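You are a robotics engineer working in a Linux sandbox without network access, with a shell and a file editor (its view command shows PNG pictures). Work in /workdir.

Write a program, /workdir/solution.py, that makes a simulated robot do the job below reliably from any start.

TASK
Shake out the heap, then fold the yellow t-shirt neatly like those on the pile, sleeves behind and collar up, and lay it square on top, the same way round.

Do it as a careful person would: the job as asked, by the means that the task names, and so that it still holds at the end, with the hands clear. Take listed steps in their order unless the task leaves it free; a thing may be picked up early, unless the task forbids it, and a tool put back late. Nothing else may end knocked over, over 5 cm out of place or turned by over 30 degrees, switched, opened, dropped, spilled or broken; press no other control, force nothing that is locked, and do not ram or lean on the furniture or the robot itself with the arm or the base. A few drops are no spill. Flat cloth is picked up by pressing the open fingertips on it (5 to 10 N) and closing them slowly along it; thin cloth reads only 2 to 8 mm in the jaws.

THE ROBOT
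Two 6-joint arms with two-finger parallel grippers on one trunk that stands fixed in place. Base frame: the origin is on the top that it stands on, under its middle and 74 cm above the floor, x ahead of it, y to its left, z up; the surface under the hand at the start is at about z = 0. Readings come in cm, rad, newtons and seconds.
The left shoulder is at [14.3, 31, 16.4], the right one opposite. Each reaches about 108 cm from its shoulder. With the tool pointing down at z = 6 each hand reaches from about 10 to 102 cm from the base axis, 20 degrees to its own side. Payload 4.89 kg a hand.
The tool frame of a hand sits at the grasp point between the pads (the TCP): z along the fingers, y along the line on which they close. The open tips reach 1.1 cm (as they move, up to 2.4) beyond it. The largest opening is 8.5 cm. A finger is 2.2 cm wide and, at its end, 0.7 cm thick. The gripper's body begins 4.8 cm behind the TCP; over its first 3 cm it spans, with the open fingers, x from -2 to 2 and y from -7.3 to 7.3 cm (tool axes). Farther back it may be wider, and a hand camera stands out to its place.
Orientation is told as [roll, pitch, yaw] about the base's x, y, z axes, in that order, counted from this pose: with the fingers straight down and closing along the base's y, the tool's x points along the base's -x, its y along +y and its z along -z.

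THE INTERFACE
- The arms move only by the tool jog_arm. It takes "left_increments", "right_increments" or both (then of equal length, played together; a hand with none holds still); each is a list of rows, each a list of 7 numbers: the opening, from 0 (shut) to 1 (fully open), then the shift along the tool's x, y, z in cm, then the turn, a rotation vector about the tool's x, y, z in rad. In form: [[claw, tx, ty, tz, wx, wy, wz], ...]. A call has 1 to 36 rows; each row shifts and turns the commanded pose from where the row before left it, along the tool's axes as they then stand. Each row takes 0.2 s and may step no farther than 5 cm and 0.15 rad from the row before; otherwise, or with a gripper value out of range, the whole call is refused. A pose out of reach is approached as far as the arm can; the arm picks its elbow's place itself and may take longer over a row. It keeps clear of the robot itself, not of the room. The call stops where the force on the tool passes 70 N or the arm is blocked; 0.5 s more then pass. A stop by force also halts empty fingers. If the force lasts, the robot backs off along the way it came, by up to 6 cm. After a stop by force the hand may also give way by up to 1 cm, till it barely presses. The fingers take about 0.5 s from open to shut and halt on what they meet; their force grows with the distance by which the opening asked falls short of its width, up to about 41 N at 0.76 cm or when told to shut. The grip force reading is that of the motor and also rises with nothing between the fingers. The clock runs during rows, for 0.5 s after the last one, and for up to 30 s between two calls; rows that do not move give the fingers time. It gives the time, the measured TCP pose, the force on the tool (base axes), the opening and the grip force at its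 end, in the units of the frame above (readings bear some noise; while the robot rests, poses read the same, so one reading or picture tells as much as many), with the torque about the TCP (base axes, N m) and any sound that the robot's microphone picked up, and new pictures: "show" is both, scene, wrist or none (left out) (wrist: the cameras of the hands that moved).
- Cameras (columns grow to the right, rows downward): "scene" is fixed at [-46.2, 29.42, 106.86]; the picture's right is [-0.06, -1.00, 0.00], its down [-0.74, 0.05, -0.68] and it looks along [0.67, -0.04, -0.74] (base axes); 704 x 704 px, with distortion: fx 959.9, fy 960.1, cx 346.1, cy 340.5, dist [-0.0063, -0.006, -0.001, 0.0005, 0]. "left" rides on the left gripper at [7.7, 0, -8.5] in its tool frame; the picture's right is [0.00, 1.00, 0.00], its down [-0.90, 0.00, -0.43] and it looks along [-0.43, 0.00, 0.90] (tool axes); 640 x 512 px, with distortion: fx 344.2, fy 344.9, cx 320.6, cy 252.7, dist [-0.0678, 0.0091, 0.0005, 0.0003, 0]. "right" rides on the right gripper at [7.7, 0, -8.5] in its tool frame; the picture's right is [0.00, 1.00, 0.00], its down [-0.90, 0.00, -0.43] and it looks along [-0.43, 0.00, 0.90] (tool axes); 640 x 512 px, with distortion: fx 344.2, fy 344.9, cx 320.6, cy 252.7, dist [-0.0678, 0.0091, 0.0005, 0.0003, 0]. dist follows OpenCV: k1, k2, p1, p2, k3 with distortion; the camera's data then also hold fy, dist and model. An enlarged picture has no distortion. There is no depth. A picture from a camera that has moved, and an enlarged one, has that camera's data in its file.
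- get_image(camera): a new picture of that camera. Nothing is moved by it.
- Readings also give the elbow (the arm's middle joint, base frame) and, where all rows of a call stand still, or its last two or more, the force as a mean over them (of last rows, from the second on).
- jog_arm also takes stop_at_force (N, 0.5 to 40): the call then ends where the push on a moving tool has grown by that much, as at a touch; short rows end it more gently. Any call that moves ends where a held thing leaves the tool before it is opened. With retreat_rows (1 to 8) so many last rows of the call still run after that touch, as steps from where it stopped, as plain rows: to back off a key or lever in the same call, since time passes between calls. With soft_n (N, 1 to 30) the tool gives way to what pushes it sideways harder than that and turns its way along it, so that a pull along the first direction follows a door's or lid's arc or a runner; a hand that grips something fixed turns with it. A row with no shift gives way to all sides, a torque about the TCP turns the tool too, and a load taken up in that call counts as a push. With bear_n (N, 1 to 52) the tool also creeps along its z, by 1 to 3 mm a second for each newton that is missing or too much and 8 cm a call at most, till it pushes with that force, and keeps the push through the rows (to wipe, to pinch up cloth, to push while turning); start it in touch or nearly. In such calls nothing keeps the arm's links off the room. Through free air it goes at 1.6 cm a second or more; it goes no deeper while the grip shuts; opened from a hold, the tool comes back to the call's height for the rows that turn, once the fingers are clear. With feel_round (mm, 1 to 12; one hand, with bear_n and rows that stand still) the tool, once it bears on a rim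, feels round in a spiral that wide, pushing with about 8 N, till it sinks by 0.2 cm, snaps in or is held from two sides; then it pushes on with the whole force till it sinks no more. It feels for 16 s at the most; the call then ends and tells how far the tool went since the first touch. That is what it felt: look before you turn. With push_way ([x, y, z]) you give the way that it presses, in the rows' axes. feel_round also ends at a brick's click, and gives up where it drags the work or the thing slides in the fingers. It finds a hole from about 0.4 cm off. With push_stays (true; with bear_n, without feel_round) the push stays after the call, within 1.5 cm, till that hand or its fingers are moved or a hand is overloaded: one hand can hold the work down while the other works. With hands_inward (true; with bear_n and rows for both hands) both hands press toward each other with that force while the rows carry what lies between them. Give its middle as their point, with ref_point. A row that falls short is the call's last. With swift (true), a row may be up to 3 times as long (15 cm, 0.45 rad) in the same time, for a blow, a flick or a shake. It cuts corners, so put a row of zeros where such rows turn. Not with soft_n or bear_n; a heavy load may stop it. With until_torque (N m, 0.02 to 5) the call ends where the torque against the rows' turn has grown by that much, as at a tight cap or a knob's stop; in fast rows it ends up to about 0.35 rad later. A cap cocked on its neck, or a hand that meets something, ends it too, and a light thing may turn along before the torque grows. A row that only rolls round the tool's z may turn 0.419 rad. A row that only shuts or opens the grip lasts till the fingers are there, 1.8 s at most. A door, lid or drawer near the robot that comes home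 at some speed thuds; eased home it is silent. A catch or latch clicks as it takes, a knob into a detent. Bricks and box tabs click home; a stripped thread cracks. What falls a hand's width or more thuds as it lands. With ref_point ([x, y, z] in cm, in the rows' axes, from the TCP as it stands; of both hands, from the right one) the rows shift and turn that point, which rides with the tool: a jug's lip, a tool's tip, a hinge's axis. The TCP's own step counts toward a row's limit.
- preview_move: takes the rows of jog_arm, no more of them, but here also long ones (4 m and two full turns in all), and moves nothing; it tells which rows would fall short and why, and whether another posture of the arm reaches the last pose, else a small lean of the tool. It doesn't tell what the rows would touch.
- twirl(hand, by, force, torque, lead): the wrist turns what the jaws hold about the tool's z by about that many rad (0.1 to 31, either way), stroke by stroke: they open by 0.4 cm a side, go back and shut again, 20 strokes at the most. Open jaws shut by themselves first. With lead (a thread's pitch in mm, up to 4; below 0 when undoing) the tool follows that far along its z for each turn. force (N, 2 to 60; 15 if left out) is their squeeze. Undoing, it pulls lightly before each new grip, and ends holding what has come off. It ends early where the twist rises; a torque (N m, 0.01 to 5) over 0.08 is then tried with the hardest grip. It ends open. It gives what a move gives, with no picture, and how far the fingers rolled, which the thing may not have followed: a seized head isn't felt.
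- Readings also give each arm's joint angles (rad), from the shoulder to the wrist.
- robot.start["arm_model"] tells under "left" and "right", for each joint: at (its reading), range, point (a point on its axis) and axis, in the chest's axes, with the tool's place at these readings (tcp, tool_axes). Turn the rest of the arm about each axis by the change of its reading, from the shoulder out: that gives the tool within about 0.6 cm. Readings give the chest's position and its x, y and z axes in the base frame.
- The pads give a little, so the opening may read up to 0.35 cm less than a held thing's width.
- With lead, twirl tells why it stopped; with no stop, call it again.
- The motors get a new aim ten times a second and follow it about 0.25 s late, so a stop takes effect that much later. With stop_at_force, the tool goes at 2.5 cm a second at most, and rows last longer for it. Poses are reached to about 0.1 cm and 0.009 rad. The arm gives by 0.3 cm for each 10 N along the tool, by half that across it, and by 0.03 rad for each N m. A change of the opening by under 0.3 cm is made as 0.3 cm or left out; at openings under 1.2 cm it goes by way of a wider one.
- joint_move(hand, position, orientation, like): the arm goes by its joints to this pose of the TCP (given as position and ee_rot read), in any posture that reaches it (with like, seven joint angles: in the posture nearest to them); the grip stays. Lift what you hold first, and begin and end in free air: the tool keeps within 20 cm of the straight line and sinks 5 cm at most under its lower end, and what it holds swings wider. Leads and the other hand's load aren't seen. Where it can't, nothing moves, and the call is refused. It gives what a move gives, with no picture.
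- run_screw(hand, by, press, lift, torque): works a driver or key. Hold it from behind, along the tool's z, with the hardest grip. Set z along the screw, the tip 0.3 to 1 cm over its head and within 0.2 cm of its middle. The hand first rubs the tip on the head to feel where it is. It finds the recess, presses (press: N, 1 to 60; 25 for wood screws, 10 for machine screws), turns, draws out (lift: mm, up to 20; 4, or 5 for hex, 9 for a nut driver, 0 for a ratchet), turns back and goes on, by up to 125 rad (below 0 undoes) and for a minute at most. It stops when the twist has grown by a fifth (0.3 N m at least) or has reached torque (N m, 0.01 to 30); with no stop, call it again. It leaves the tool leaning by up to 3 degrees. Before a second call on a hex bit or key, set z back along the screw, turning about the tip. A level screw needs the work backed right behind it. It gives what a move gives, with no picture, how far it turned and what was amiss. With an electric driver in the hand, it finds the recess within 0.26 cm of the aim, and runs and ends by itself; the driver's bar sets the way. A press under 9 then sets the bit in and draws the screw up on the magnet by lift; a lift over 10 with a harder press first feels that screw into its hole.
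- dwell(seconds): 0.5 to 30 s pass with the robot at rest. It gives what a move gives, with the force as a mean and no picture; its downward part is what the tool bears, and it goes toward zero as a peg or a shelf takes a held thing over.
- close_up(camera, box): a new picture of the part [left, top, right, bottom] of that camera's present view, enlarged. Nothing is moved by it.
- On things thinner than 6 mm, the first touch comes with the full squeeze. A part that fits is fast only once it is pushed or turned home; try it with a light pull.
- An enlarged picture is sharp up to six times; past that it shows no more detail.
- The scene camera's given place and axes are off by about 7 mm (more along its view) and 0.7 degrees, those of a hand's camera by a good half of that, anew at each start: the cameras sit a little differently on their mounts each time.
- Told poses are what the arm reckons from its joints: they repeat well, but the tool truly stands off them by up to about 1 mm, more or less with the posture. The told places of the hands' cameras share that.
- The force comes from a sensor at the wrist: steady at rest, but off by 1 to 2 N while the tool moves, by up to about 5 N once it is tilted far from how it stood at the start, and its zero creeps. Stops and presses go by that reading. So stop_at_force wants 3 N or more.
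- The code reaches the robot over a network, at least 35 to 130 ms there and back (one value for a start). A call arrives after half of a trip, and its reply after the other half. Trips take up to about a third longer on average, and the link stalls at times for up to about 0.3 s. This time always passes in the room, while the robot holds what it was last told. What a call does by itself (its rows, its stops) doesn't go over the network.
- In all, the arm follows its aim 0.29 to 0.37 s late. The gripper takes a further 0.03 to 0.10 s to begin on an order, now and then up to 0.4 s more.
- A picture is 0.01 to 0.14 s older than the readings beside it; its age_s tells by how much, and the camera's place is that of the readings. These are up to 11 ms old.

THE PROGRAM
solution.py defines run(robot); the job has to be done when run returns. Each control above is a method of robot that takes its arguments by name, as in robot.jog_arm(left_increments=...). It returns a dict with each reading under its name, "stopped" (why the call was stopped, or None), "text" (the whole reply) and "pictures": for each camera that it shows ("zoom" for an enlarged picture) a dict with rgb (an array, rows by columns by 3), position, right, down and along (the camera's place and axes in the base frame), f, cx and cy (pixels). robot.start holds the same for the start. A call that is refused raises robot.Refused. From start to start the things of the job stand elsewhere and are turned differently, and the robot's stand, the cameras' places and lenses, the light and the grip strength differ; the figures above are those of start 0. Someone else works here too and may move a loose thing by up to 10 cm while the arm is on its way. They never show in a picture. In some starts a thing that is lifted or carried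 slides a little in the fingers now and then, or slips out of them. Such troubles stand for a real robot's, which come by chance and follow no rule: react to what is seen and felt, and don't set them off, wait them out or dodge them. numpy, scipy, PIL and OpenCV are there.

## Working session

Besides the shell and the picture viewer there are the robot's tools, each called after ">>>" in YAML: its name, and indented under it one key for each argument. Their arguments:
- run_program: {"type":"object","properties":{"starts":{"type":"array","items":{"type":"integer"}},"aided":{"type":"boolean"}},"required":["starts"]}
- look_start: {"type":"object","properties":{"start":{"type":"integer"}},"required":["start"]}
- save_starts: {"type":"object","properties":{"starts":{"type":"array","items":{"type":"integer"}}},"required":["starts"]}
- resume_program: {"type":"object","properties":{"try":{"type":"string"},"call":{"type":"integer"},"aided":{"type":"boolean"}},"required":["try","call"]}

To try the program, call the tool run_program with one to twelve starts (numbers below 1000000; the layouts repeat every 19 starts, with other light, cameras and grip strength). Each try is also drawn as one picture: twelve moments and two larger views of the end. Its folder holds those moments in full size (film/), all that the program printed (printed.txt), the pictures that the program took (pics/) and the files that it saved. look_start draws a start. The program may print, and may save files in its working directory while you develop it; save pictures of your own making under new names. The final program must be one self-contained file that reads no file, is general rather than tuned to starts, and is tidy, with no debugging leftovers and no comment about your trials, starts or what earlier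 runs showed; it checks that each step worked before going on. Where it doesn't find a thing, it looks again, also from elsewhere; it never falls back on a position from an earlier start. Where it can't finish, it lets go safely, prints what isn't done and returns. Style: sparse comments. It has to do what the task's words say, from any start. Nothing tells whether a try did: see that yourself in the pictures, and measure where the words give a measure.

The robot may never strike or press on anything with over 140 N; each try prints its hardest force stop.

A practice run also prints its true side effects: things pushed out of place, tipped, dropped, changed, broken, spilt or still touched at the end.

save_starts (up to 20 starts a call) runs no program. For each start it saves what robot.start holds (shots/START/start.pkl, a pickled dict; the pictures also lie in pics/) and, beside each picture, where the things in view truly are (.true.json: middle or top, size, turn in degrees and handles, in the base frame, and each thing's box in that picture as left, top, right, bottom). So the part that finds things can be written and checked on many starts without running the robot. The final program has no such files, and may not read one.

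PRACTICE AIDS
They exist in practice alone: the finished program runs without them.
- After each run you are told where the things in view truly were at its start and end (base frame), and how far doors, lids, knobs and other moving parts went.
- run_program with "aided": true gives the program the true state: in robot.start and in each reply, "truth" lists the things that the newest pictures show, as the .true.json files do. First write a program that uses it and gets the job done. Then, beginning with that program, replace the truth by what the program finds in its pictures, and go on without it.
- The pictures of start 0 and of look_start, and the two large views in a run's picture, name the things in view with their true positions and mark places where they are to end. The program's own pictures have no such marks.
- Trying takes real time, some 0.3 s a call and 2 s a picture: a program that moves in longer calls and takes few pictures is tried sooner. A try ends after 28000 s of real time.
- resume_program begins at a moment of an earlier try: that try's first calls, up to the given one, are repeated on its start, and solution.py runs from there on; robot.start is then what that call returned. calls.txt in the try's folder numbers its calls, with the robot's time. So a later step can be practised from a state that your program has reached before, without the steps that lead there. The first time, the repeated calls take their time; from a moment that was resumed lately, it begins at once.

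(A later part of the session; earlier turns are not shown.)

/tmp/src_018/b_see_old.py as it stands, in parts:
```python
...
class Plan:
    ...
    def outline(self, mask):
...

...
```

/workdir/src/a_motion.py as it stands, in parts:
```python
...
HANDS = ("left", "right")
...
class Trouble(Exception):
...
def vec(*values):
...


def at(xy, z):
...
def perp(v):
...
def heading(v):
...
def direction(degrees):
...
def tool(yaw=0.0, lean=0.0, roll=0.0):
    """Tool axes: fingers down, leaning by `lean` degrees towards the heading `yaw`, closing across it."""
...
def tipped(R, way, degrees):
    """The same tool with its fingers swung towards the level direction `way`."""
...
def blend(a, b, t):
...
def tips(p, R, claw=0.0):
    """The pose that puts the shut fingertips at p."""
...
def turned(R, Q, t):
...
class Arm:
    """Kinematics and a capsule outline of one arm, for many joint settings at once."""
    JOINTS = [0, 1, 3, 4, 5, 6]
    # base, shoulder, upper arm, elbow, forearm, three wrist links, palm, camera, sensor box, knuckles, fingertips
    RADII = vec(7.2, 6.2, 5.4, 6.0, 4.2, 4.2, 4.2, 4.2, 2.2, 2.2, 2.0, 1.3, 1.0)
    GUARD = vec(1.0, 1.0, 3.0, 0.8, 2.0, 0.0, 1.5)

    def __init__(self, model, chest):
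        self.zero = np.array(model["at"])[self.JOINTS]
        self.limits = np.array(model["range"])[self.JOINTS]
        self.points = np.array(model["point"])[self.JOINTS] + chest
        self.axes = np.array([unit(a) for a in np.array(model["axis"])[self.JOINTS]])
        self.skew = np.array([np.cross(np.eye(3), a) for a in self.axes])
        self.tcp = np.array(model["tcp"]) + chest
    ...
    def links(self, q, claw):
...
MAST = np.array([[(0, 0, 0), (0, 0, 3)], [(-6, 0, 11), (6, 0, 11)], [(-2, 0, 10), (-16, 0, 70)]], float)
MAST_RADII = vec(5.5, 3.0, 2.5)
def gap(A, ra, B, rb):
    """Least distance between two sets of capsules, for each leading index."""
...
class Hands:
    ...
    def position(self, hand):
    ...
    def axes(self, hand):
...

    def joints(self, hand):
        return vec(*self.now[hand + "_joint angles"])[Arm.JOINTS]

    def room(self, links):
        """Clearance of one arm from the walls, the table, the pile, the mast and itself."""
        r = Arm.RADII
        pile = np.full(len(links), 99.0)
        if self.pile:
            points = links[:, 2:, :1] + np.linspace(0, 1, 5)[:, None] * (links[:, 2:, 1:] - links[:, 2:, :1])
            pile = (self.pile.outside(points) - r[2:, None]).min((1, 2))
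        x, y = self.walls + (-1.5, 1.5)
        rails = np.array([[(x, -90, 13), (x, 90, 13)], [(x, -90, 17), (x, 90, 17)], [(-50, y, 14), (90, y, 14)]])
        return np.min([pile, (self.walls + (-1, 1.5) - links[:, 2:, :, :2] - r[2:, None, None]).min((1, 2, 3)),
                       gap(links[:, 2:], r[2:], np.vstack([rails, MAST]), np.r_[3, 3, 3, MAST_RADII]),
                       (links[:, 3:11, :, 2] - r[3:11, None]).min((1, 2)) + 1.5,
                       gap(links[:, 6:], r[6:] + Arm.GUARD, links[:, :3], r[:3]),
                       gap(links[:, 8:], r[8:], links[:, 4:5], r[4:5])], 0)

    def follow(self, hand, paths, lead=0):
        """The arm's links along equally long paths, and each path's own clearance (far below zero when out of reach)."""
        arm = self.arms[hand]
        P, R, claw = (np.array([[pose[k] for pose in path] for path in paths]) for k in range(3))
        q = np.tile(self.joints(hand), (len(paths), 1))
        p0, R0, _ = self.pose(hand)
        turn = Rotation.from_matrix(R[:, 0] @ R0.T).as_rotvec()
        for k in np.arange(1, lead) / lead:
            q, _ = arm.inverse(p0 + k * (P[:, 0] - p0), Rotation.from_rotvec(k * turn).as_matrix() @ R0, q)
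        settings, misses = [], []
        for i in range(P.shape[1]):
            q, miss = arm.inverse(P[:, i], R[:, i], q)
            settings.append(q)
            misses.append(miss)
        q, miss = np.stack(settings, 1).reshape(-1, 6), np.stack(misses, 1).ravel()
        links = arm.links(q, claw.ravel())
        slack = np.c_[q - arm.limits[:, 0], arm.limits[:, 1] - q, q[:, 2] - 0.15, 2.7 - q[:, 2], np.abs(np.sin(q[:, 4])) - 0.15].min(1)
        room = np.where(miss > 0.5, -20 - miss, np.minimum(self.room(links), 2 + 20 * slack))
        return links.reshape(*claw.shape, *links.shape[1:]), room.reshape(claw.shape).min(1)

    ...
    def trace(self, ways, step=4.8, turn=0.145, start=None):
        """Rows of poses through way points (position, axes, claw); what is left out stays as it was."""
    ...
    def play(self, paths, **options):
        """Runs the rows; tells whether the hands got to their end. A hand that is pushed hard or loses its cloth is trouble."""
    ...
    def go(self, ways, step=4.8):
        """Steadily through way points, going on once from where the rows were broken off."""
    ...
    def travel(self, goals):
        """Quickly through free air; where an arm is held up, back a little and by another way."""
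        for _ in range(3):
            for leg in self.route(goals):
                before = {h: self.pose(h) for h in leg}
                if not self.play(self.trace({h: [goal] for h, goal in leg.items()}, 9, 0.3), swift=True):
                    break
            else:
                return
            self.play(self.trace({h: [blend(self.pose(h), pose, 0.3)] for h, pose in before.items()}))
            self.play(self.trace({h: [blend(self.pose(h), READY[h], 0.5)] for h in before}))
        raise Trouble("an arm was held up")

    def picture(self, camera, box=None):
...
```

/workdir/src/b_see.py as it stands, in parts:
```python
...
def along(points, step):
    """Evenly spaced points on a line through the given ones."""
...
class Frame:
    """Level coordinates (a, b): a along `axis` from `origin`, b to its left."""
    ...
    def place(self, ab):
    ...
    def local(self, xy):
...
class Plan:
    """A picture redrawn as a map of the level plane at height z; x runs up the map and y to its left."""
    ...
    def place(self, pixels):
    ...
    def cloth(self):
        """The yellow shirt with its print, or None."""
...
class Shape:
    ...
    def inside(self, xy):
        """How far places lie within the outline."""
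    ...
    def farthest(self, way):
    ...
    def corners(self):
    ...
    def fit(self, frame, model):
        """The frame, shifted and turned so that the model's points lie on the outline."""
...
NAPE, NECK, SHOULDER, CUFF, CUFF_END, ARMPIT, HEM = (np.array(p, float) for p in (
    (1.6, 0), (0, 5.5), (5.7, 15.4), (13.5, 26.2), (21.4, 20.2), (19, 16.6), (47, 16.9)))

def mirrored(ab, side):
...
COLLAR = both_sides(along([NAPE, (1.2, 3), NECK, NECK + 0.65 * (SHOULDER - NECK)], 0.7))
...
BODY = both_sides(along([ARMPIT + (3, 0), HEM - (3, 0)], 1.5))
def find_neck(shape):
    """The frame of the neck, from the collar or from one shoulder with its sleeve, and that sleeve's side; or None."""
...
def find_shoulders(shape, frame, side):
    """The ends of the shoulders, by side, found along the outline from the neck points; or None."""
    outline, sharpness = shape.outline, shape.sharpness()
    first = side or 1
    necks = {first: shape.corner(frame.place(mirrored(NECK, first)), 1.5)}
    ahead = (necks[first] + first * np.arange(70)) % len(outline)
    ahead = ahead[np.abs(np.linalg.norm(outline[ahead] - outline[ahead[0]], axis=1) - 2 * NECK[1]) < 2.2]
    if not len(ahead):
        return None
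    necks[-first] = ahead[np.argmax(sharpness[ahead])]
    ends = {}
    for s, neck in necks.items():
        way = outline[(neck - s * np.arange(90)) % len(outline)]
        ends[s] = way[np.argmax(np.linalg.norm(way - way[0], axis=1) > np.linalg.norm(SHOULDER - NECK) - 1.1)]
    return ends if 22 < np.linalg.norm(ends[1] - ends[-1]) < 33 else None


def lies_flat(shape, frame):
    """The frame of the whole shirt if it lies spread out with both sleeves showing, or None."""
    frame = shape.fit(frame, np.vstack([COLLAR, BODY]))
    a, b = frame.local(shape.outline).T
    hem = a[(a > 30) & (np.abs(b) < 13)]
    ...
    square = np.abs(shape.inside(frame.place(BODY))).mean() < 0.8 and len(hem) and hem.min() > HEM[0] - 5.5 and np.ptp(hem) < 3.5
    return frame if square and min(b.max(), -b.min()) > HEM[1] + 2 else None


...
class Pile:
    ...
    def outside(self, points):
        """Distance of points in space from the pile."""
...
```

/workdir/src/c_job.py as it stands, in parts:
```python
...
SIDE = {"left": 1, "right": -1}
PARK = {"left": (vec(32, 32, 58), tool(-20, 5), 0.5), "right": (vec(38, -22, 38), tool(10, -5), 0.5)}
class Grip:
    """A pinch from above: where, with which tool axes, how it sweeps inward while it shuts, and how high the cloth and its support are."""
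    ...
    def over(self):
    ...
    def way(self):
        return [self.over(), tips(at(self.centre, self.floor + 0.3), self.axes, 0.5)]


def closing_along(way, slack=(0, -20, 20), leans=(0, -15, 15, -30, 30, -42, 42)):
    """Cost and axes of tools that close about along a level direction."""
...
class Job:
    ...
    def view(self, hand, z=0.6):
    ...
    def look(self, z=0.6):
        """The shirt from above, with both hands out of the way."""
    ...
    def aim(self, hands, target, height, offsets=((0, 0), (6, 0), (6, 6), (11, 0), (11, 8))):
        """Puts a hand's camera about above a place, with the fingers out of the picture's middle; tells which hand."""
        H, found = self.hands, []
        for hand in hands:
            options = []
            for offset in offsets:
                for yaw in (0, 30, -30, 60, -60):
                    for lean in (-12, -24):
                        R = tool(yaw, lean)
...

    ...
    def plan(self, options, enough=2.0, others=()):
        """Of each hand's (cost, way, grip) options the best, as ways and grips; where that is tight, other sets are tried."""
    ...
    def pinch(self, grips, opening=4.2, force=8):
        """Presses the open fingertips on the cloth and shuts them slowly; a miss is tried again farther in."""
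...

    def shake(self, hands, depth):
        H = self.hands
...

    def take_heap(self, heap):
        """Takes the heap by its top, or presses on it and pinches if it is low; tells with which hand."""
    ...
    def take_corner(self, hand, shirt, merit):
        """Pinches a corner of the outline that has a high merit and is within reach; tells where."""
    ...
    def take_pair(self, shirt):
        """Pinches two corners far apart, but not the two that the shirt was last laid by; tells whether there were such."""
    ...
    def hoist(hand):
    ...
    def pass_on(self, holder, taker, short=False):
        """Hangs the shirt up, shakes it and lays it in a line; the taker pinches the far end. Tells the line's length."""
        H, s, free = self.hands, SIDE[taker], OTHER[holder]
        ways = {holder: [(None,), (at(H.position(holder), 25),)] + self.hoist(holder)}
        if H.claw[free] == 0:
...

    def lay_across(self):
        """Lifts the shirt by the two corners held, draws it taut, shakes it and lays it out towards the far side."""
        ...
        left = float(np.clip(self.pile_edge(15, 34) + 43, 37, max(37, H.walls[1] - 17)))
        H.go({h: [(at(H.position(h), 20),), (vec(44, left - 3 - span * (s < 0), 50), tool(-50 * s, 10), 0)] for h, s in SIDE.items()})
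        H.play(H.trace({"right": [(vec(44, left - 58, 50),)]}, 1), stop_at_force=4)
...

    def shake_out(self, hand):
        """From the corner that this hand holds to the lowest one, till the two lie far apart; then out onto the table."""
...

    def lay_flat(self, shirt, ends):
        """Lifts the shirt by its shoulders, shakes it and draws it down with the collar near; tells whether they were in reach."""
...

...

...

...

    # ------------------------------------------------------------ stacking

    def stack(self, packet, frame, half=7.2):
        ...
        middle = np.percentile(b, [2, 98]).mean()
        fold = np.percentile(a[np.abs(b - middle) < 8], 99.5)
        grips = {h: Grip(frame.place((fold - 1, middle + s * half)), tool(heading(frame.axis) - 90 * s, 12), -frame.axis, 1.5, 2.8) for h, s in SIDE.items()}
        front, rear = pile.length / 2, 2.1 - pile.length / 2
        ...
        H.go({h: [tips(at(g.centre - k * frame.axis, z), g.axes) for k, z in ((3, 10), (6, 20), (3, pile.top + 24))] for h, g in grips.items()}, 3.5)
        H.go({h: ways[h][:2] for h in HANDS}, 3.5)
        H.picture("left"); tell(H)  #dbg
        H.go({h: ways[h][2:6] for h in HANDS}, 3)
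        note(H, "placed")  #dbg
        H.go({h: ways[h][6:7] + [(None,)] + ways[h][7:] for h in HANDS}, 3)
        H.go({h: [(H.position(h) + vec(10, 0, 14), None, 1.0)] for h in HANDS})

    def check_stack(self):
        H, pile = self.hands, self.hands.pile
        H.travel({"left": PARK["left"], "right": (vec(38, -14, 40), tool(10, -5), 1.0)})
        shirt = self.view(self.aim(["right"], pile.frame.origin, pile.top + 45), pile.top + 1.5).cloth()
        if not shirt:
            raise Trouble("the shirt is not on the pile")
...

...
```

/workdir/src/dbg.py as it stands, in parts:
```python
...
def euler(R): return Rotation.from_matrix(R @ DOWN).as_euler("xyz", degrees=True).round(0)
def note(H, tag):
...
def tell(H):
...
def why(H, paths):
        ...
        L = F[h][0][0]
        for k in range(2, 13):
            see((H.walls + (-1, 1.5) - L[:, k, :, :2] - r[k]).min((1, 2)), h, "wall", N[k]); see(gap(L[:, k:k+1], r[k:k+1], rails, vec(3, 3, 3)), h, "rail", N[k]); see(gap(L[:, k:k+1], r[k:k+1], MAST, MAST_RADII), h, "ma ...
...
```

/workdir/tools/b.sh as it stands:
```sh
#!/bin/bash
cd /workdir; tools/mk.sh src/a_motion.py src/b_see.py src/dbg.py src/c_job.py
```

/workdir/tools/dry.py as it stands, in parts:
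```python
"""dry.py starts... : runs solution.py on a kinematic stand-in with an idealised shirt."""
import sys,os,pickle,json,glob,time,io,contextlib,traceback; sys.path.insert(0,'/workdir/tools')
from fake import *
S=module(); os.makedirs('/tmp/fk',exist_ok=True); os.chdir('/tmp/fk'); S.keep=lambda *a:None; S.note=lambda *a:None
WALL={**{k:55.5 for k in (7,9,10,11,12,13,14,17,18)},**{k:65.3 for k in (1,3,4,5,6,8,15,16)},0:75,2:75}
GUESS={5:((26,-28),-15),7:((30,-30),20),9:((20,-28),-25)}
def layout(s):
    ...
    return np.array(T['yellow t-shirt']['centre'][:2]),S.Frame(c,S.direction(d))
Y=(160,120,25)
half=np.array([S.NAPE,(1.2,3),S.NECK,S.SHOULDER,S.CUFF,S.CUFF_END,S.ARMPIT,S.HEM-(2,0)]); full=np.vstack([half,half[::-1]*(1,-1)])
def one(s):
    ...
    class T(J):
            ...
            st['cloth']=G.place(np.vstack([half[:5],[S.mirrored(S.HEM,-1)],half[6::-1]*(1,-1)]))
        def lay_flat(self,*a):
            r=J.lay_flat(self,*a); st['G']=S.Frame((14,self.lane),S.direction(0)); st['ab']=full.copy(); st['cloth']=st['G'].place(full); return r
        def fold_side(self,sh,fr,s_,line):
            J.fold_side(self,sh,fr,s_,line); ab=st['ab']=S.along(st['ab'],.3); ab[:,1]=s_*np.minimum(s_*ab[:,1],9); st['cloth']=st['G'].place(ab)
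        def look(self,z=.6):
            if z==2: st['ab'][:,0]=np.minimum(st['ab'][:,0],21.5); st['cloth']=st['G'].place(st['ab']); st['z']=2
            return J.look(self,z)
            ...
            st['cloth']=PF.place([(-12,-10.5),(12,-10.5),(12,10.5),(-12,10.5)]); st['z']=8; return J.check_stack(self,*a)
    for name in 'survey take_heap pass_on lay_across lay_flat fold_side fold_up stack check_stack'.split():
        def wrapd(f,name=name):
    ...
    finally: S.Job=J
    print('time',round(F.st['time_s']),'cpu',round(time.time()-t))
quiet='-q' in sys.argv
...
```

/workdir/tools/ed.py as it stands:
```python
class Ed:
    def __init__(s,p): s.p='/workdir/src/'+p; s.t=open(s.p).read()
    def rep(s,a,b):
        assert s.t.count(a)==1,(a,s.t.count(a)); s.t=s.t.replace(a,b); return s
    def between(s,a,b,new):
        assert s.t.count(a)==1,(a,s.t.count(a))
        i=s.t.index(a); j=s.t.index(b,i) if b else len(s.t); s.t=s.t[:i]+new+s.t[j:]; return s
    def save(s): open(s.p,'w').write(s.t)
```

```bash
cd /workdir; cp -r src /tmp/src_019; cat > /tmp/p1.py <<'E'
import sys; sys.path.insert(0,'/workdir/tools')
from ed import Ed
e=Ed('a_motion.py')
e.rep("GUARD = vec(1.0, 1.0, 3.0, 0.8, 2.0, 0.0, 1.5)","GUARD = vec(1.0, 1.0, 3.0, 1.3, 2.0, 0.0, 1.5)")
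e.between("        pile = np.full(len(links), 99.0)","    def follow(",'''        pile = np.full(len(links), 99.0)
        if self.pile:
            points = links[:, 1:, :1] + np.linspace(0, 1, 5)[:, None] * (links[:, 1:, 1:] - links[:, 1:, :1])
            pile = (self.pile.outside(points) - r[1:, None]).min((1, 2))
        x, y = self.walls + (-1.5, 1.5)
        rails = np.array([[(x, -90, 13), (x, 90, 13)], [(x, -90, 17), (x, 90, 17)], [(-50, y, 14), (90, y, 14)]])
        walls = np.minimum((self.walls + (-1, 1.5) - links[:, 2:, :, :2] - r[2:, None, None]).min((1, 2, 3)),
                           gap(links[:, 2:], r[2:], rails, vec(3, 3, 3)))
        return np.min([pile, walls, 4 * walls - 1.5, gap(links[:, 2:], r[2:], MAST, MAST_RADII),
                       (links[:, 3:11, :, 2] - r[3:11, None]).min((1, 2)) + 1.5,
                       gap(links[:, 6:], r[6:] + Arm.GUARD, links[:, :3], r[:3]),
                       gap(links[:, 8:], r[8:], links[:, 4:5], r[4:5])], 0)

''')
e.rep("2.7 - q[:, 2]","2.66 - q[:, 2]")
e.rep('''    def joints(self, hand):''','''    def backed(self, hand, distance):
        """The way point that lies so far back along the fingers."""
        return (self.position(hand) - distance * self.axes(hand)[:, 2],)

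    def joints(self, hand):''')
e.rep('''                if not self.play(self.trace({h: [goal] for h, goal in leg.items()}, 9, 0.3), swift=True):
                    break''','''                ways = {h: [goal] for h, goal in leg.items()}
                if not (self.play(self.trace(ways, 9, 0.3), swift=True) or self.play(self.trace(ways))):
                    break''')
e.save()

e=Ed('b_see.py')
e.rep("(21.4, 20.2), (19, 16.6), (47, 16.9)))","(21.4, 20.2), (19, 17.2), (47, 17.2)))")
e.between("    ends = {}\n","def lies_flat",'''    ways = {s: outline[(neck - s * np.arange(90)) % len(outline)] for s, neck in necks.items()}
    # A shoulder close to the far edge may lie under its sleeve; then both are taken nearer to the neck.
    for reach in np.arange(9, 4, -0.5):
        ends = {s: way[np.argmax(np.linalg.norm(way - way[0], axis=1) > reach)] for s, way in ways.items()}
        if max(end[0] for end in ends.values()) < outline[:, 0].max() - 7.5:
            break
    return (ends, NECK[1] + 0.87 * reach) if 0.75 < np.linalg.norm(ends[1] - ends[-1]) / (2 * NECK[1] + 1.75 * reach) < 1.2 else None


def find_hem(shape):
    """The corners of a straight edge of the hem's length at the far side, by side; or None."""
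    ends = {s: shape.farthest(vec(1, 0.8 * s)) for s in (1, -1)}
    straight = np.abs(shape.inside(np.linspace(ends[1], ends[-1], 9))).max() < 2.5
    return ends if straight and shape.area > 1000 and -9 < np.linalg.norm(ends[1] - ends[-1]) - 2 * HEM[1] < 4 else None


''')
e.rep('"""The ends of the shoulders, by side, found along the outline from the neck points; or None."""','"""Places on the shoulders, by side, found along the outline from the neck points, and their b; or None."""')
e.rep("min(b.max(), -b.min()) > HEM[1] + 2 else","min(b.max(), -b.min()) > HEM[1] + 1.5 else")
e.save()

e=Ed('c_job.py')
e.rep('''        return [self.over(), tips(at(self.centre, self.floor + 0.3), self.axes, 0.5)]''','''        low = tips(at(self.centre, self.floor + 0.3), self.axes, 0.5)
        return [self.over(), blend(self.over(), low, 0.6), low]''')
e.rep('''    def shake(self, hands, depth):''','''    def carry(self, ways, step=3.5):
        """Goes along the ways from where the hands are shut in them, and pauses where they open."""
        shut = [i for i, pose in enumerate(next(iter(ways.values()))) if pose[2] == 0]
        first, last = shut[0], shut[-1] + 1
        self.hands.go({h: way[first:last] for h, way in ways.items()}, step)
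        note(self.hands, "carried")  #dbg
        self.hands.go({h: [way[last], (None,), *way[last + 1:]] for h, way in ways.items()}, 3)

    def shake(self, hands, depth):''')
e.rep("ways = {holder: [(None,), (at(H.position(holder), 25),)] + self.hoist(holder)}","ways = {holder: [(None,), H.backed(holder, 14)] + self.hoist(holder)}")
e.rep("H.go({h: [(at(H.position(h), 20),), (vec(44, left - 3","H.go({h: [H.backed(h, 10), (vec(44, left - 3")
e.between("    def lay_flat(self, shirt, ends):","    # ------------------------------------------------------------ stacking",'''    def lay_by_shoulders(self, shirt, ends, half):
        """Lifts the shirt by its shoulders, shakes it and draws it down with the collar near; tells whether they were in reach."""
        H = self.hands

        def pose(s, x, z, lean=0):
            return vec(x, self.lane + s * (half - 0.5), z), tipped(tool(-90 * s), (1, 0), lean), 0

        options = {}
        for h, s in SIDE.items():
            inward = shirt.inward(ends[s], 3)
            options[h] = []
            for off, lean in product((0, -20, 20, -40, 40), (0, 15, -15, 30, -30)):
                grip = Grip(ends[s] + 0.9 * inward, tool(heading(inward) - 90 * s + off, lean), inward)
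                options[h].append((abs(off) / 20 + abs(lean) / 25, grip.way() + [pose(s, 40, 50)], grip))
        try:
            grips = self.plan(options)[1]
        except Trouble:
            return False
        self.pinch(grips, force=7)
        H.go({h: [H.backed(h, 10), pose(s, 40, 52)] for h, s in SIDE.items()})
        self.shake(HANDS, 8)
        far = H.walls[0] - 10
        H.go({h: [pose(s, far, 49, 15), pose(s, 35, 28, -5), pose(s, 24, 15, -25), pose(s, 22, 7, -35)] for h, s in SIDE.items()})
        note(H, "flat")  #dbg
        return True

    def lay_by_hem(self, corners):
        """Lifts the shirt by its hem, shakes it and draws it out from the robot, so that collar and sleeves trail flat."""
        H = self.hands
        hem = Frame(corners[-1], -perp(corners[1] - corners[-1]))
        inset = max(2.0, (max(corners[1][0], corners[-1][0]) - H.walls[0] + 6.5) / hem.axis[0])

        def pose(s, x, z, lean, half=14.2, claw=0):
            return tips(vec(x, self.lane + s * half, z), tool(0, lean), claw)

        options = {}
        for h, s in SIDE.items():
            centre = corners[s] - inset * hem.axis - 0.7 * s * hem.side
            grips = [(abs(off) / 20 + lean / 30, Grip(centre, tool(heading(hem.axis) + off, lean), -s * hem.side, 2.1))
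                     for off, lean in product((0, 15, -15), (0, 15, 21, 27, 34))]
            options[h] = [(cost, grip.way(), grip) for cost, grip in grips]
        self.pinch(self.plan(options)[1])
        length, end = HEM[0] - inset, H.walls[0] - 3.5 - inset
        H.go({h: [H.backed(h, 10), pose(s, 40, length + 9, -10)] for h, s in SIDE.items()})
        self.shake(HANDS, 8)
        # The opened fingers brush outward, which lays the gripped corners flat.
        self.carry({h: [pose(s, 17.5, length + 6, -28), pose(s, 18, length + 1.5, -28), pose(s, 36, 25, 0), pose(s, end - 3, 5, 28), pose(s, end, 1.5, 32),
                        pose(s, end, 1.5, 32, claw=0.3), pose(s, end, 1.5, 32, 18.5, 0.3), pose(s, end - 5, 9, 32, 18.5, 0.3)] for h, s in SIDE.items()}, 4.8)

    def spread(self, shirt, anew):
        """Works on the shirt till it lies flat on its front with the collar near; gives its shape and frame."""
        H, last = self.hands, []
        for turn in range(14):
            neck = shirt.area > 600 and find_neck(shirt)
            face_up = shoulders = None
            if neck:
                frame, side = neck
                a, b = frame.local(shirt.blots).T
                face_up = np.sum((a > 4) & (a < 22) & (np.abs(b) < 9)) > 8 * Plan.SCALE ** 2
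                flat = not face_up and (last[-1:] == ["hem"] if turn else not anew) and lies_flat(shirt, frame)
                if flat and abs(heading(flat.axis)) < 10 and abs(flat.origin[1] - self.lane) < 4:
                    return shirt, flat
                shoulders = last[-1:] != ["shoulders"] and find_shoulders(shirt, frame, side)
            hem = last[-2:] != ["hem", "hem"] and find_hem(shirt)
            if H.now["time_s"] > 270: raise Trouble("enough")  #dbg
            last.append(None)
            if face_up:
                # Which hand holds which sleeve decides the face that comes to lie up.
                side = side or -1
                hand = "left" if side < 0 else "right"
                self.take_corner(hand, shirt, -np.linalg.norm(shirt.outline - frame.place(mirrored(CUFF, side)), axis=1))
                self.shake_out(hand)
            elif hem and last[-2:-1] != ["hem"] and (not neck or abs(heading(frame.axis)) < 30):
                self.lay_by_hem(hem)
                last[-1] = "hem"
            elif shoulders and self.lay_by_shoulders(shirt, *shoulders):
                last[-1] = "shoulders"
            elif hem:
                self.lay_by_hem(hem)
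                last[-1] = "hem"
            elif self.take_pair(shirt):
                self.lay_across()
            elif shirt.area < 340 or H.pile.outside(at(shirt.middle, 0)) < 2:
                self.pass_on(self.take_heap(shirt), "left", short=True)
                self.shake_out("left")
            else:
                self.take_corner("left", shirt, np.linalg.norm(shirt.outline - shirt.middle, axis=1) + 0.2 * shirt.outline[:, 1])
                self.shake_out("left")
            shirt = self.look()
        raise Trouble("the shirt would not lie flat")

    # ------------------------------------------------------------ folding

    @staticmethod
    def turning(frame, s, line, edges, sleeve):
        """Options for taking the shirt's side at one of the (cost, place) edges and turning it over the line b = s * line."""
        out, options = s * frame.side, []
        tools = [(cost, R, 2.1) for cost, R in closing_along(out, (0, -20, 20, -40, 40), (0, -15, 15, -30, 30) if sleeve else (0, 15, 21, 27))]
        if sleeve:
            tools += [(cost + 3, R, 0.0) for cost, R in closing_along(frame.axis, (0,), (0, -20, 20))]
        low = (2.3 if sleeve else 1.6) + 0.8 * (s > 0)
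        for (cost, R, sweep), (extra, edge) in product(tools, edges):
            grip = Grip(edge - (1.0 if sweep else 2.2) * out, R, -out, sweep, 1.2 if sleeve else 0.7)
            r = (grip.centre - frame.origin) @ out - sweep - line
            crease = grip.centre - (sweep + r) * out
            r = max(r, 3.5)
            arc = [(r * np.cos(f), 1.2 + (0.7 if sleeve else 0.85) * r * np.sin(f)) for f in np.radians([30, 60, 90, 120, 150])]
            arc += [(-r - 0.3, low + 0.5), (-r, low)]
            for share in (1, 0.5, 0):
                way = [tips(at(crease + u * out, z), tipped(R, out, share * roll)) for (u, z), roll in zip(arc, (-5, 0, 8, 16, 24, 32, 35))]
                # The opened fingers brush on, which lays the gripped edge flat.
                way += [tips(at(crease - (r + u) * out, low + z), way[-1][1], 0.3) for u, z in ((0, 0), (3, 0.5), (4, 8))]
                options.append((cost + (1 - share) * (1 if sleeve else 3) + extra, grip.way() + way, grip))
        return options

    def fold_side(self, shirt, frame, s, line):
        """Turns one side with its sleeve over."""
        H = self.hands
        a, b = frame.local(shirt.outline).T
        b = s * b
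        end = min(np.median(a[(a > 35) & (np.abs(b) < line)]) - 2.5, (H.walls[0] - 7.5 - frame.place((0, s * HEM[1]))[0]) / frame.axis[0])
        tip = np.argmax(np.where(a < 26, b - 0.4 * a, -99))
        cuff = [(0.5 * k, shirt.outline[np.argmax(np.where((a < 26) & (a >= a[tip] + k), b - 0.4 * a, -99))]) for k in (0, 2, 4.5)]
        sleeve = self.turning(frame, s, line, cuff, True)
        hem = self.turning(frame, s, line, [(0, frame.place((end, s * b[np.abs(a - end) < 1].max())))], False)
        ways, grips = self.plan({"left": sleeve, "right": hem}, 1.3, [{"left": hem, "right": sleeve}])
        for h in HANDS: print("   ", h, grips[h].centre.round(1), euler(grips[h].axes), euler(ways[h][-1][1]))  #dbg
        self.pinch(grips)
        self.carry(ways)

    def fold_sides(self, shirt, frame):
        line = self.hands.pile.width / 2 - 1.2
        for s in (-1, 1):
            self.fold_side(shirt, frame, s, line)
            for last in (False, False, True):
                shirt = self.look(1.3)
                if s < 0:
                    frame = shirt.fit(frame, np.vstack([COLLAR[COLLAR[:, 1] > -8], BODY[BODY[:, 1] > 0]]))
                a, b = frame.local(shirt.outline).T
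                edge, excess = s * b[(s * b > 0) & (a > 6) & (a < a.max() - 4)], (s * b).max() - line
                print("    side", s, "edge", np.percentile(edge, [0, 50, 100]).round(1), "hem", a.max().round(1))  #dbg
                if np.median(edge) < line - 2.2 or a.max() < 41 or excess > 1.8 and last:
                    raise Trouble("a side did not fold over neatly")
                if excess <= 1.8:
                    break
                tuck = self.turning(frame, s, line, [(0, shirt.outline[np.argmax(s * b)])], True)
                self.hands.travel({"left": PARK["left"]})
                ways, grips = self.plan({"left": tuck}, 1.3, [{"right": tuck}])
                self.pinch(grips)
                self.carry(ways)
        return shirt, frame

    def fold_up(self, shirt, frame):
        """Carries the hem over towards the collar."""
        H = self.hands
        a, b = frame.local(shirt.points).T
        middle = b[a > a.max() - 8].mean()
        hems = {s: np.percentile(a[s * (b - middle) > 3], 99) for s in (1, -1)}
        inset = max(1.7, max(hems.values()) - (H.walls[0] - 6.3 - frame.origin[0]) / frame.axis[0])
        options = {}
        for h, s in SIDE.items():
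            edge = np.percentile(s * b[np.abs(a - hems[s] + inset) < 2], 99)
            centre = frame.place((hems[s] - inset, s * (edge - 1.2)))
            grips = [(abs(off) / 20 + lean / 30 + roll / 12, Grip(centre, tipped(tool(heading(frame.axis) + off, lean), -s * frame.side, roll), -s * frame.side, 0.5, 1.6))
                     for off, lean, roll in product((0, 15, -15), (20, 27, 34), (0, 8, 14))]
            options[h] = [(cost, grip.way(), grip) for cost, grip in grips]
        grips = self.plan(options)[1]
        travel = 2 * (HEM[0] - H.pile.length - inset) - 6.2
        held = {h: frame.local(grip.centre + grip.sweep * grip.inward) for h, grip in grips.items()}
        half = (held["left"][1] - held["right"][1]) / 2
        for h, s in SIDE.items():
            end = vec(held[h][0] - travel, s * half + b[(a > 5) & (a < 20)].mean())
            options[h] = []
            for off, lean, roll in product((0, 15, -15), (15, 0, -15, -30), (0, 10, 18)):
                Q = tipped(tool(heading(frame.axis) + off, lean), -s * frame.side, roll)
                way = [tips(at(frame.place(held[h] + (end - held[h]) * (1 - np.cos(np.pi * u)) / 2), 1.5 + 3 * u + 0.3 * travel * np.sin(np.pi * u)),
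                            turned(grips[h].axes, Q, u)) for u in np.linspace(0, 1, 7)[1:]]
                way += [tips(at(frame.place(end + (k, 0)), z), Q, 0.3) for k, z in ((0, 4.5), (0, 10), (4, 14))]
                options[h].append((abs(off) / 20 + (15 - lean) / 30 + roll / 30, way, None))
        ways = self.plan(options, 1.5)[0]
        self.pinch(grips, force=10)
        self.carry(ways)
        packet = self.look(2.0)
        a, b = frame.local(packet.points).T
        print("    packet a", np.percentile(a, [0, 99.5]).round(1), "b", np.percentile(b, [1, 99]).round(1), "hem-nose", [(hems[s] - np.percentile(a[np.abs(b - 7 * s) < 2], 98)).round(1) for s in hems], "inset", inset)  #dbg
        if abs(np.ptp(a) - H.pile.length + 1) > 4.5 or np.ptp(b) > H.pile.width + 2.5:
            raise Trouble("the hem did not fold up neatly")
        return packet

''')
e.rep('''        fold = np.percentile(a[np.abs(b - middle) < 8], 99.5)
        grips = {h: Grip(frame.place((fold - 1, middle + s * half))''','''        fold = {s: np.percentile(a[np.abs(b - middle - s * half) < 1.5], 99) for s in (1, -1)}
        grips = {h: Grip(frame.place((fold[s] - 1, middle + s * half))''')
e.rep('''        H.go({h: ways[h][:2] for h in HANDS}, 3.5)
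        H.picture("left"); tell(H)  #dbg
        H.go({h: ways[h][2:6] for h in HANDS}, 3)
        note(H, "placed")  #dbg
        H.go({h: ways[h][6:7] + [(None,)] + ways[h][7:] for h in HANDS}, 3)
        H.go({h: [(H.position(h) + vec(10, 0, 14), None, 1.0)] for h in HANDS})
''','''        H.go({h: ways[h][:2] for h in HANDS}, 3.5)
        H.picture("left"); tell(H)  #dbg
        self.carry({h: ways[h][2:] for h in HANDS}, 3)
        H.go({h: [(H.position(h) + vec(7, 7, 14), None, 1.0)] for h in HANDS})
''')
e.rep('''        H.travel({"left": PARK["left"], "right": (vec(38, -14, 40), tool(10, -5), 1.0)})
        shirt = self.view(self.aim(["right"], pile.frame.origin, pile.top + 45), pile.top + 1.5).cloth()
''','''        H.travel({"left": PARK["left"]})
        pile.top += 3.5
        shirt = self.view(self.aim(["right"], pile.frame.origin, pile.top + 42), pile.top - 2).cloth()
''')
e.rep("for yaw in (0, 30, -30, 60, -60):","for yaw in (0, 30, -30, 60, -60, 90, -90):")
e.save()
e=Ed('dbg.py')
e.rep("        for k in range(2, 13):","        for k in range(1, 13):")
e.save()
E
python3 /tmp/p1.py; tools/b.sh; python3 - <<'E'
s=open('/workdir/tools/dry.py').read()
s=s.replace("7:((30,-30),20)","7:((15,-21.4),-7)")
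s=s.replace("""        def lay_flat(self,*a):
            r=J.lay_flat(self,*a); st['G']=S.Frame((14,self.lane),S.direction(0)); st['ab']=full.copy(); st['cloth']=st['G'].place(full); return r
""","""        def lay_by_shoulders(self,*a):
            r=J.lay_by_shoulders(self,*a); st['cloth']=S.Frame((11,self.lane),S.direction(4)).place(full); return r
        def lay_by_hem(self,*a):
            J.lay_by_hem(self,*a); st['G']=S.Frame((14.5,self.lane),S.direction(0)); ab=st['ab']=S.along(np.vstack([full,full[:1]]),.3); ab[ab[:,0]>44.9,0]=46.5; ab[:,1]=np.clip(ab[:,1],-BW,BW); st['cloth']=st['G'].place(ab)
""")
s=s.replace("lay_across lay_flat fold_side","lay_across lay_by_shoulders lay_by_hem fold_side").replace("Y=(160,120,25)","Y=(160,120,25); BW=float(os.environ.get('BW',21.5))").replace("np.minimum(s_*ab[:,1],9)","np.minimum(s_*ab[:,1],9.5)").replace("np.minimum(st['ab'][:,0],21.5)","np.minimum(st['ab'][:,0],22.5)")
s=s.replace("    print('time',","    print('lane',round(st['G'].origin[1],1) if 'G' in st else None,'time',")
open('/workdir/tools/dry.py','w').write(s)
E
(python3 tools/dry.py -q 0 1 2 3 4 5 6 7 8 9 > /tmp/d1.txt &  python3 tools/dry.py -q 10 11 12 13 14 15 16 17 18 > /tmp/d2.txt; wait); cat /tmp/d1.txt /tmp/d2.txt | cut -c1-170
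```

```text
===== 0
@0 survey walls [64.  75.2]
@0 survey pile [ 22.8 -15.4] 31.0 [25.4 22.6  6.5]
@79 lay_by_hem   tight -58.6 (-58.5, 'right', 'joint/reach', 0)
@79 lay_by_hem Trying again: no clear way for the arms
@89 fold_side     choose: room 0.0 cost 8.4
@89 fold_side     choose: room -0.2 cost 9.6
@89 fold_side   tight travel 0.1 (0.1, 'arms', 'w3-w2', 5)
@89 fold_side   tight 0.3 (0.3, 'arms', 'w3-w2', 0)
@89 fold_side   tight 1.0 (1.0, 'left', 'joint/reach', 0)
@89 fold_side Traceback (most recent call last):
@89 fold_side   File "/workdir/tools/dry.py", line 53, in one
@89 fold_side   File "/workdir/solution.py", line 1306, in run
@89 fold_side   File "/workdir/solution.py", line 1297, in attempt
@89 fold_side   File "/workdir/solution.py", line 1176, in fold_sides
@89 fold_side   File "/workdir/tools/dry.py", line 49, in g
@89 fold_side   File "/workdir/tools/dry.py", line 41, in fold_side
@89 fold_side KeyError: 'ab'
@89 fold_side lane None time 100 cpu 6
===== 1
@0 survey walls [64.  65.3]
@0 survey pile [ 18.  -17.6] 7.8 [25.2 22.4  7. ]
@76 lay_by_hem   tight -54.7 (-54.7, 'right', 'joint/reach', 0)
@76 lay_by_hem Trying again: no clear way for the arms
@86 fold_side     choose: room 0.2 cost 7.2
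@86 fold_side     choose: room -0.3 cost 8.7
@86 fold_side   tight travel 0.9 (0.9, 'arms', 'w3-w2', 5)
@86 fold_side   tight 0.7 (0.7, 'left', 'joint/reach', 0)
@86 fold_side   tight 0.1 (0.2, 'left', 'joint/reach', 0)
@86 fold_side Traceback (most recent call last):
@86 fold_side   File "/workdir/tools/dry.py", line 53, in one
@86 fold_side   File "/workdir/solution.py", line 1306, in run
@86 fold_side   File "/workdir/solution.py", line 1297, in attempt
@86 fold_side   File "/workdir/solution.py", line 1176, in fold_sides
@86 fold_side   File "/workdir/tools/dry.py", line 49, in g
@86 fold_side   File "/workdir/tools/dry.py", line 41, in fold_side
@86 fold_side KeyError: 'ab'
@86 fold_side lane None time 96 cpu 7
===== 2
@0 survey walls [64.  75.2]
@0 survey pile [ 22.5 -14.1] -27.2 [25.3 22.6  6.6]
@79 lay_by_hem   tight -58.7 (-58.6, 'right', 'joint/reach', 0)
@79 lay_by_hem Trying again: no clear way for the arms
@89 fold_side     choose: room 0.7 cost 7.2
@89 fold_side     choose: room -0.7 cost 9.6
@89 fold_side   tight travel 0.7 (0.7, 'arms', 'w3-w2', 8)
@89 fold_side   tight 0.9 (0.9, 'arms', 'w3-w2', 0)
@89 fold_side Traceback (most recent call last):
@89 fold_side   File "/workdir/tools/dry.py", line 53, in one
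@89 fold_side   File "/workdir/solution.py", line 1306, in run
@89 fold_side   File "/workdir/solution.py", line 1297, in attempt
@89 fold_side   File "/workdir/solution.py", line 1176, in fold_sides
@89 fold_side   File "/workdir/tools/dry.py", line 49, in g
@89 fold_side   File "/workdir/tools/dry.py", line 41, in fold_side
@89 fold_side KeyError: 'ab'
@89 fold_side lane None time 101 cpu 8
===== 3
@0 survey walls [64.  65.3]
@0 survey pile [ 28.7 -20.3] -23.0 [25.3 22.5  6.7]
@78 lay_by_hem   tight -54.1 (-54.0, 'right', 'joint/reach', 0)
@78 lay_by_hem Trying again: no clear way for the arms
@88 fold_side     choose: room 0.1 cost 7.0
@88 fold_side     choose: room -0.2 cost 8.3
@88 fold_side   tight 0.7 (0.7, 'left', 'joint/reach', 0)
@88 fold_side   tight 0.1 (0.2, 'left', 'joint/reach', 0)
@88 fold_side Traceback (most recent call last):
@88 fold_side   File "/workdir/tools/dry.py", line 53, in one
@88 fold_side   File "/workdir/solution.py", line 1306, in run
@88 fold_side   File "/workdir/solution.py", line 1297, in attempt
@88 fold_side   File "/workdir/solution.py", line 1176, in fold_sides
@88 fold_side   File "/workdir/tools/dry.py", line 49, in g
@88 fold_side   File "/workdir/tools/dry.py", line 41, in fold_side
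@88 fold_side KeyError: 'ab'
@88 fold_side lane None time 99 cpu 8
===== 4
@0 survey walls [64.  65.3]
@0 survey pile [ 25.8 -21.8] 11.8 [25.3 22.5  6.7]
@78 lay_by_hem   tight -21.7 (-21.7, 'right', 'joint/reach', 0)
@78 lay_by_hem Trying again: no clear way for the arms
@87 fold_side     choose: room 0.3 cost 5.2
@87 fold_side     choose: room -0.3 cost 7.8
@87 fold_side   tight 0.7 (0.7, 'left', 'pile', 'heel', 2)
@87 fold_side   tight 0.9 (1.0, 'left', 'joint/reach', 0)
@87 fold_side   tight 0.2 (0.3, 'left', 'joint/reach', 0)
@87 fold_side Traceback (most recent call last):
@87 fold_side   File "/workdir/tools/dry.py", line 53, in one
@87 fold_side   File "/workdir/solution.py", line 1306, in run
@87 fold_side   File "/workdir/solution.py", line 1297, in attempt
@87 fold_side   File "/workdir/solution.py", line 1176, in fold_sides
@87 fold_side   File "/workdir/tools/dry.py", line 49, in g
@87 fold_side   File "/workdir/tools/dry.py", line 41, in fold_side
@87 fold_side KeyError: 'ab'
@87 fold_side lane None time 100 cpu 6
===== 5
@0 survey walls [64.  65.3]
@0 survey pile [ 25.9 -28. ] -14.9 [25.3 22.5  6.7]
@109 fold_side     choose: room 0.8 cost 3.4
@109 fold_side     choose: room -2.1 cost 12.1
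@109 fold_side   tight 0.9 (0.9, 'left', 'own', 'cam', 2)
@109 fold_side   tight 0.9 (0.9, 'left', 'own', 'cam', 0)
@135 stack pile [ 26. -28.] -14.9 [25.4 22.5  6.7]
@155 check_stack The yellow shirt lies folded on the pile.
@155 check_stack lane 18.5 time 157 cpu 9
===== 6
@0 survey walls [64.  65.3]
@0 survey pile [ 18.8 -14.4] -0.8 [25.1 22.3  7. ]
@76 lay_by_hem   tight -58.3 (-58.2, 'right', 'joint/reach', 0)
@76 lay_by_hem Trying again: no clear way for the arms
@86 fold_side     choose: room 0.7 cost 7.2
@86 fold_side     choose: room -0.7 cost 9.5
@86 fold_side   tight travel 0.7 (0.7, 'arms', 'w3-w2', 8)
@86 fold_side   tight 0.9 (0.9, 'arms', 'w3-w2', 0)
@86 fold_side Traceback (most recent call last):
@86 fold_side   File "/workdir/tools/dry.py", line 53, in one
@86 fold_side   File "/workdir/solution.py", line 1306, in run
@86 fold_side   File "/workdir/solution.py", line 1297, in attempt
@86 fold_side   File "/workdir/solution.py", line 1176, in fold_sides
@86 fold_side   File "/workdir/tools/dry.py", line 49, in g
@86 fold_side   File "/workdir/tools/dry.py", line 41, in fold_side
@86 fold_side KeyError: 'ab'
@86 fold_side lane None time 98 cpu 5
===== 7
@0 survey walls [64.  55.5]
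@0 survey pile [ 14.9 -21.4] -7.0 [25.2 22.5  6.9]
@107 fold_side     choose: room 0.8 cost 3.4
@107 fold_side     choose: room -4.1 cost 12.2
@107 fold_side   tight 0.9 (0.9, 'left', 'own', 'cam', 2)
@107 fold_side   tight 0.9 (0.9, 'left', 'own', 'cam', 0)
@133 stack pile [ 14.9 -21.4] -7.0 [25.2 22.5  6.9]
@152 check_stack The yellow shirt lies folded on the pile.
@152 check_stack lane 18.5 time 155 cpu 8
===== 8
@0 survey walls [64.  65.3]
@0 survey pile [ 22.1 -19.1] 15.1 [25.2 22.4  6.9]
@78 lay_by_hem   tight -52.0 (-52.0, 'right', 'joint/reach', 0)
@78 lay_by_hem Trying again: no clear way for the arms
@88 fold_side     choose: room 0.3 cost 7.0
@88 fold_side     choose: room 0.1 cost 8.1
@88 fold_side   tight travel 0.9 (0.9, 'arms', 'w3-w2', 5)
@88 fold_side   tight 0.8 (0.9, 'left', 'joint/reach', 0)
@88 fold_side   tight 0.2 (0.3, 'left', 'joint/reach', 0)
@88 fold_side Traceback (most recent call last):
@88 fold_side   File "/workdir/tools/dry.py", line 53, in one
@88 fold_side   File "/workdir/solution.py", line 1306, in run
@88 fold_side   File "/workdir/solution.py", line 1297, in attempt
@88 fold_side   File "/workdir/solution.py", line 1176, in fold_sides
@88 fold_side   File "/workdir/tools/dry.py", line 49, in g
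@88 fold_side   File "/workdir/tools/dry.py", line 41, in fold_side
@88 fold_side KeyError: 'ab'
@88 fold_side lane None time 98 cpu 6
===== 9
@0 survey walls [64.  55.5]
@0 survey pile [ 19.9 -28. ] -25.1 [25.2 22.4  6.8]
@107 fold_side     choose: room 0.8 cost 3.4
@107 fold_side     choose: room -4.1 cost 12.1
@107 fold_side   tight 0.9 (0.9, 'left', 'own', 'cam', 2)
@107 fold_side   tight 0.9 (0.9, 'left', 'own', 'cam', 0)
@133 stack pile [ 19.9 -28. ] -25.0 [25.2 22.5  6.8]
@153 check_stack The yellow shirt lies folded on the pile.
@153 check_stack lane 18.5 time 156 cpu 10
===== 10
@0 survey walls [64.  55.5]
@0 survey pile [ 24.8 -22.9] -9.2 [25.3 22.5  6.7]
@107 fold_side     choose: room 0.8 cost 3.4
@107 fold_side     choose: room -1.3 cost 12.2
@107 fold_side   tight 1.0 (1.0, 'left', 'own', 'cam', 2)
@107 fold_side   tight 0.9 (0.9, 'left', 'own', 'cam', 0)
@132 stack pile [ 24.8 -22.9] -9.0 [25.4 22.5  6.7]
@152 check_stack The yellow shirt lies folded on the pile.
@152 check_stack lane 18.5 time 156 cpu 10
===== 11
@0 survey walls [64.  55.5]
@0 survey pile [ 30.8 -27.8] -6.0 [25.2 22.4  7. ]
@107 fold_side     choose: room 0.8 cost 3.5
@107 fold_side     choose: room -1.3 cost 12.2
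@107 fold_side   tight 0.9 (0.9, 'left', 'own', 'cam', 2)
@107 fold_side   tight 0.9 (0.9, 'left', 'own', 'cam', 0)
@132 stack pile [ 30.8 -27.8] -5.9 [25.1 22.4  7. ]
@152 check_stack The yellow shirt lies folded on the pile.
@152 check_stack lane 18.5 time 156 cpu 11
===== 12
@0 survey walls [64.  55.5]
@0 survey pile [ 29.8 -22.2] 30.9 [25.3 22.5  6.8]
@75 lay_by_hem   tight -0.0 (0.0, 'right', 'joint/reach', 0)
@107 fold_side     choose: room 0.7 cost 3.6
@107 fold_side     choose: room -1.3 cost 12.1
@107 fold_side   tight 0.9 (0.9, 'left', 'own', 'cam', 0)
@133 stack pile [ 29.7 -22.2] 31.1 [25.2 22.4  6.8]
@152 check_stack The yellow shirt lies folded on the pile.
@152 check_stack lane 19.3 time 156 cpu 11
===== 13
@0 survey walls [64.  55.5]
@0 survey pile [ 31.5 -23.2] 4.0 [25.4 22.6  6.6]
@108 fold_side     choose: room 0.8 cost 3.4
@108 fold_side     choose: room -4.1 cost 12.2
@108 fold_side   tight 0.9 (0.9, 'left', 'own', 'cam', 2)
@108 fold_side   tight 0.9 (0.9, 'left', 'own', 'cam', 0)
@133 stack pile [ 31.5 -23.2] 3.9 [25.4 22.6  6.6]
@152 check_stack The yellow shirt lies folded on the pile.
@152 check_stack lane 18.5 time 156 cpu 7
===== 14
@0 survey walls [64.  55.5]
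@0 survey pile [ 14.8 -19.7] -5.9 [25.4 22.6  6.6]
@76 lay_by_hem   tight -24.9 (-24.9, 'right', 'joint/reach', 0)
@76 lay_by_hem Trying again: no clear way for the arms
@85 fold_side     choose: room 0.1 cost 5.4
@85 fold_side     choose: room 0.9 cost 5.3
@85 fold_side   tight 0.8 (0.8, 'arms', 'sh-cam', 4)
@85 fold_side Traceback (most recent call last):
@85 fold_side   File "/workdir/tools/dry.py", line 53, in one
@85 fold_side   File "/workdir/solution.py", line 1306, in run
@85 fold_side   File "/workdir/solution.py", line 1297, in attempt
@85 fold_side   File "/workdir/solution.py", line 1176, in fold_sides
@85 fold_side   File "/workdir/tools/dry.py", line 49, in g
@85 fold_side   File "/workdir/tools/dry.py", line 41, in fold_side
@85 fold_side KeyError: 'ab'
@85 fold_side lane None time 96 cpu 6
===== 15
@0 survey walls [64.  65.3]
@0 survey pile [ 27.5 -25.4] 20.8 [25.3 22.4  6.8]
@109 fold_side     choose: room 0.8 cost 3.4
@109 fold_side     choose: room -2.1 cost 12.1
@109 fold_side   tight 0.9 (0.9, 'left', 'own', 'cam', 2)
@109 fold_side   tight 0.9 (0.9, 'left', 'own', 'cam', 0)
@135 stack pile [ 27.4 -25.4] 21.1 [25.2 22.4  6.8]
@154 check_stack The yellow shirt lies folded on the pile.
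@154 check_stack lane 18.5 time 158 cpu 8
===== 16
@0 survey walls [64.  65.3]
@0 survey pile [ 21.5 -21.6] -4.1 [25.1 22.4  7. ]
@110 fold_side     choose: room 0.8 cost 3.5
@110 fold_side     choose: room -2.1 cost 12.1
@110 fold_side   tight 0.9 (0.9, 'left', 'own', 'cam', 2)
@110 fold_side   tight 0.9 (0.9, 'left', 'own', 'cam', 0)
@135 stack pile [ 21.4 -21.6] -4.0 [25.1 22.4  7. ]
@155 check_stack The yellow shirt lies folded on the pile.
@155 check_stack lane 18.7 time 158 cpu 7
===== 17
@0 survey walls [64.  55.5]
@0 survey pile [ 15.6 -21.4] -9.0 [25.2 22.4  7. ]
@107 fold_side     choose: room 0.8 cost 3.4
@107 fold_side     choose: room -1.3 cost 12.2
@107 fold_side   tight 0.9 (0.9, 'left', 'own', 'cam', 2)
@107 fold_side   tight 0.9 (0.9, 'left', 'own', 'cam', 0)
@133 stack pile [ 15.7 -21.4] -9.1 [25.2 22.4  7. ]
@152 check_stack The yellow shirt lies folded on the pile.
@152 check_stack lane 18.5 time 156 cpu 10
===== 18
@0 survey walls [64.  55.5]
@0 survey pile [ 25.6 -21. ] 23.9 [25.2 22.3  7. ]
@75 lay_by_hem   tight -34.6 (-34.6, 'right', 'joint/reach', 0)
@75 lay_by_hem Trying again: no clear way for the arms
@85 fold_side     choose: room -0.3 cost 6.5
@85 fold_side     choose: room 1.2 cost 6.5
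@85 fold_side Traceback (most recent call last):
@85 fold_side   File "/workdir/tools/dry.py", line 53, in one
@85 fold_side   File "/workdir/solution.py", line 1306, in run
@85 fold_side   File "/workdir/solution.py", line 1297, in attempt
@85 fold_side   File "/workdir/solution.py", line 1176, in fold_sides
@85 fold_side   File "/workdir/tools/dry.py", line 49, in g
@85 fold_side   File "/workdir/tools/dry.py", line 41, in fold_side
@85 fold_side KeyError: 'ab'
@85 fold_side lane None time 97 cpu 8
```

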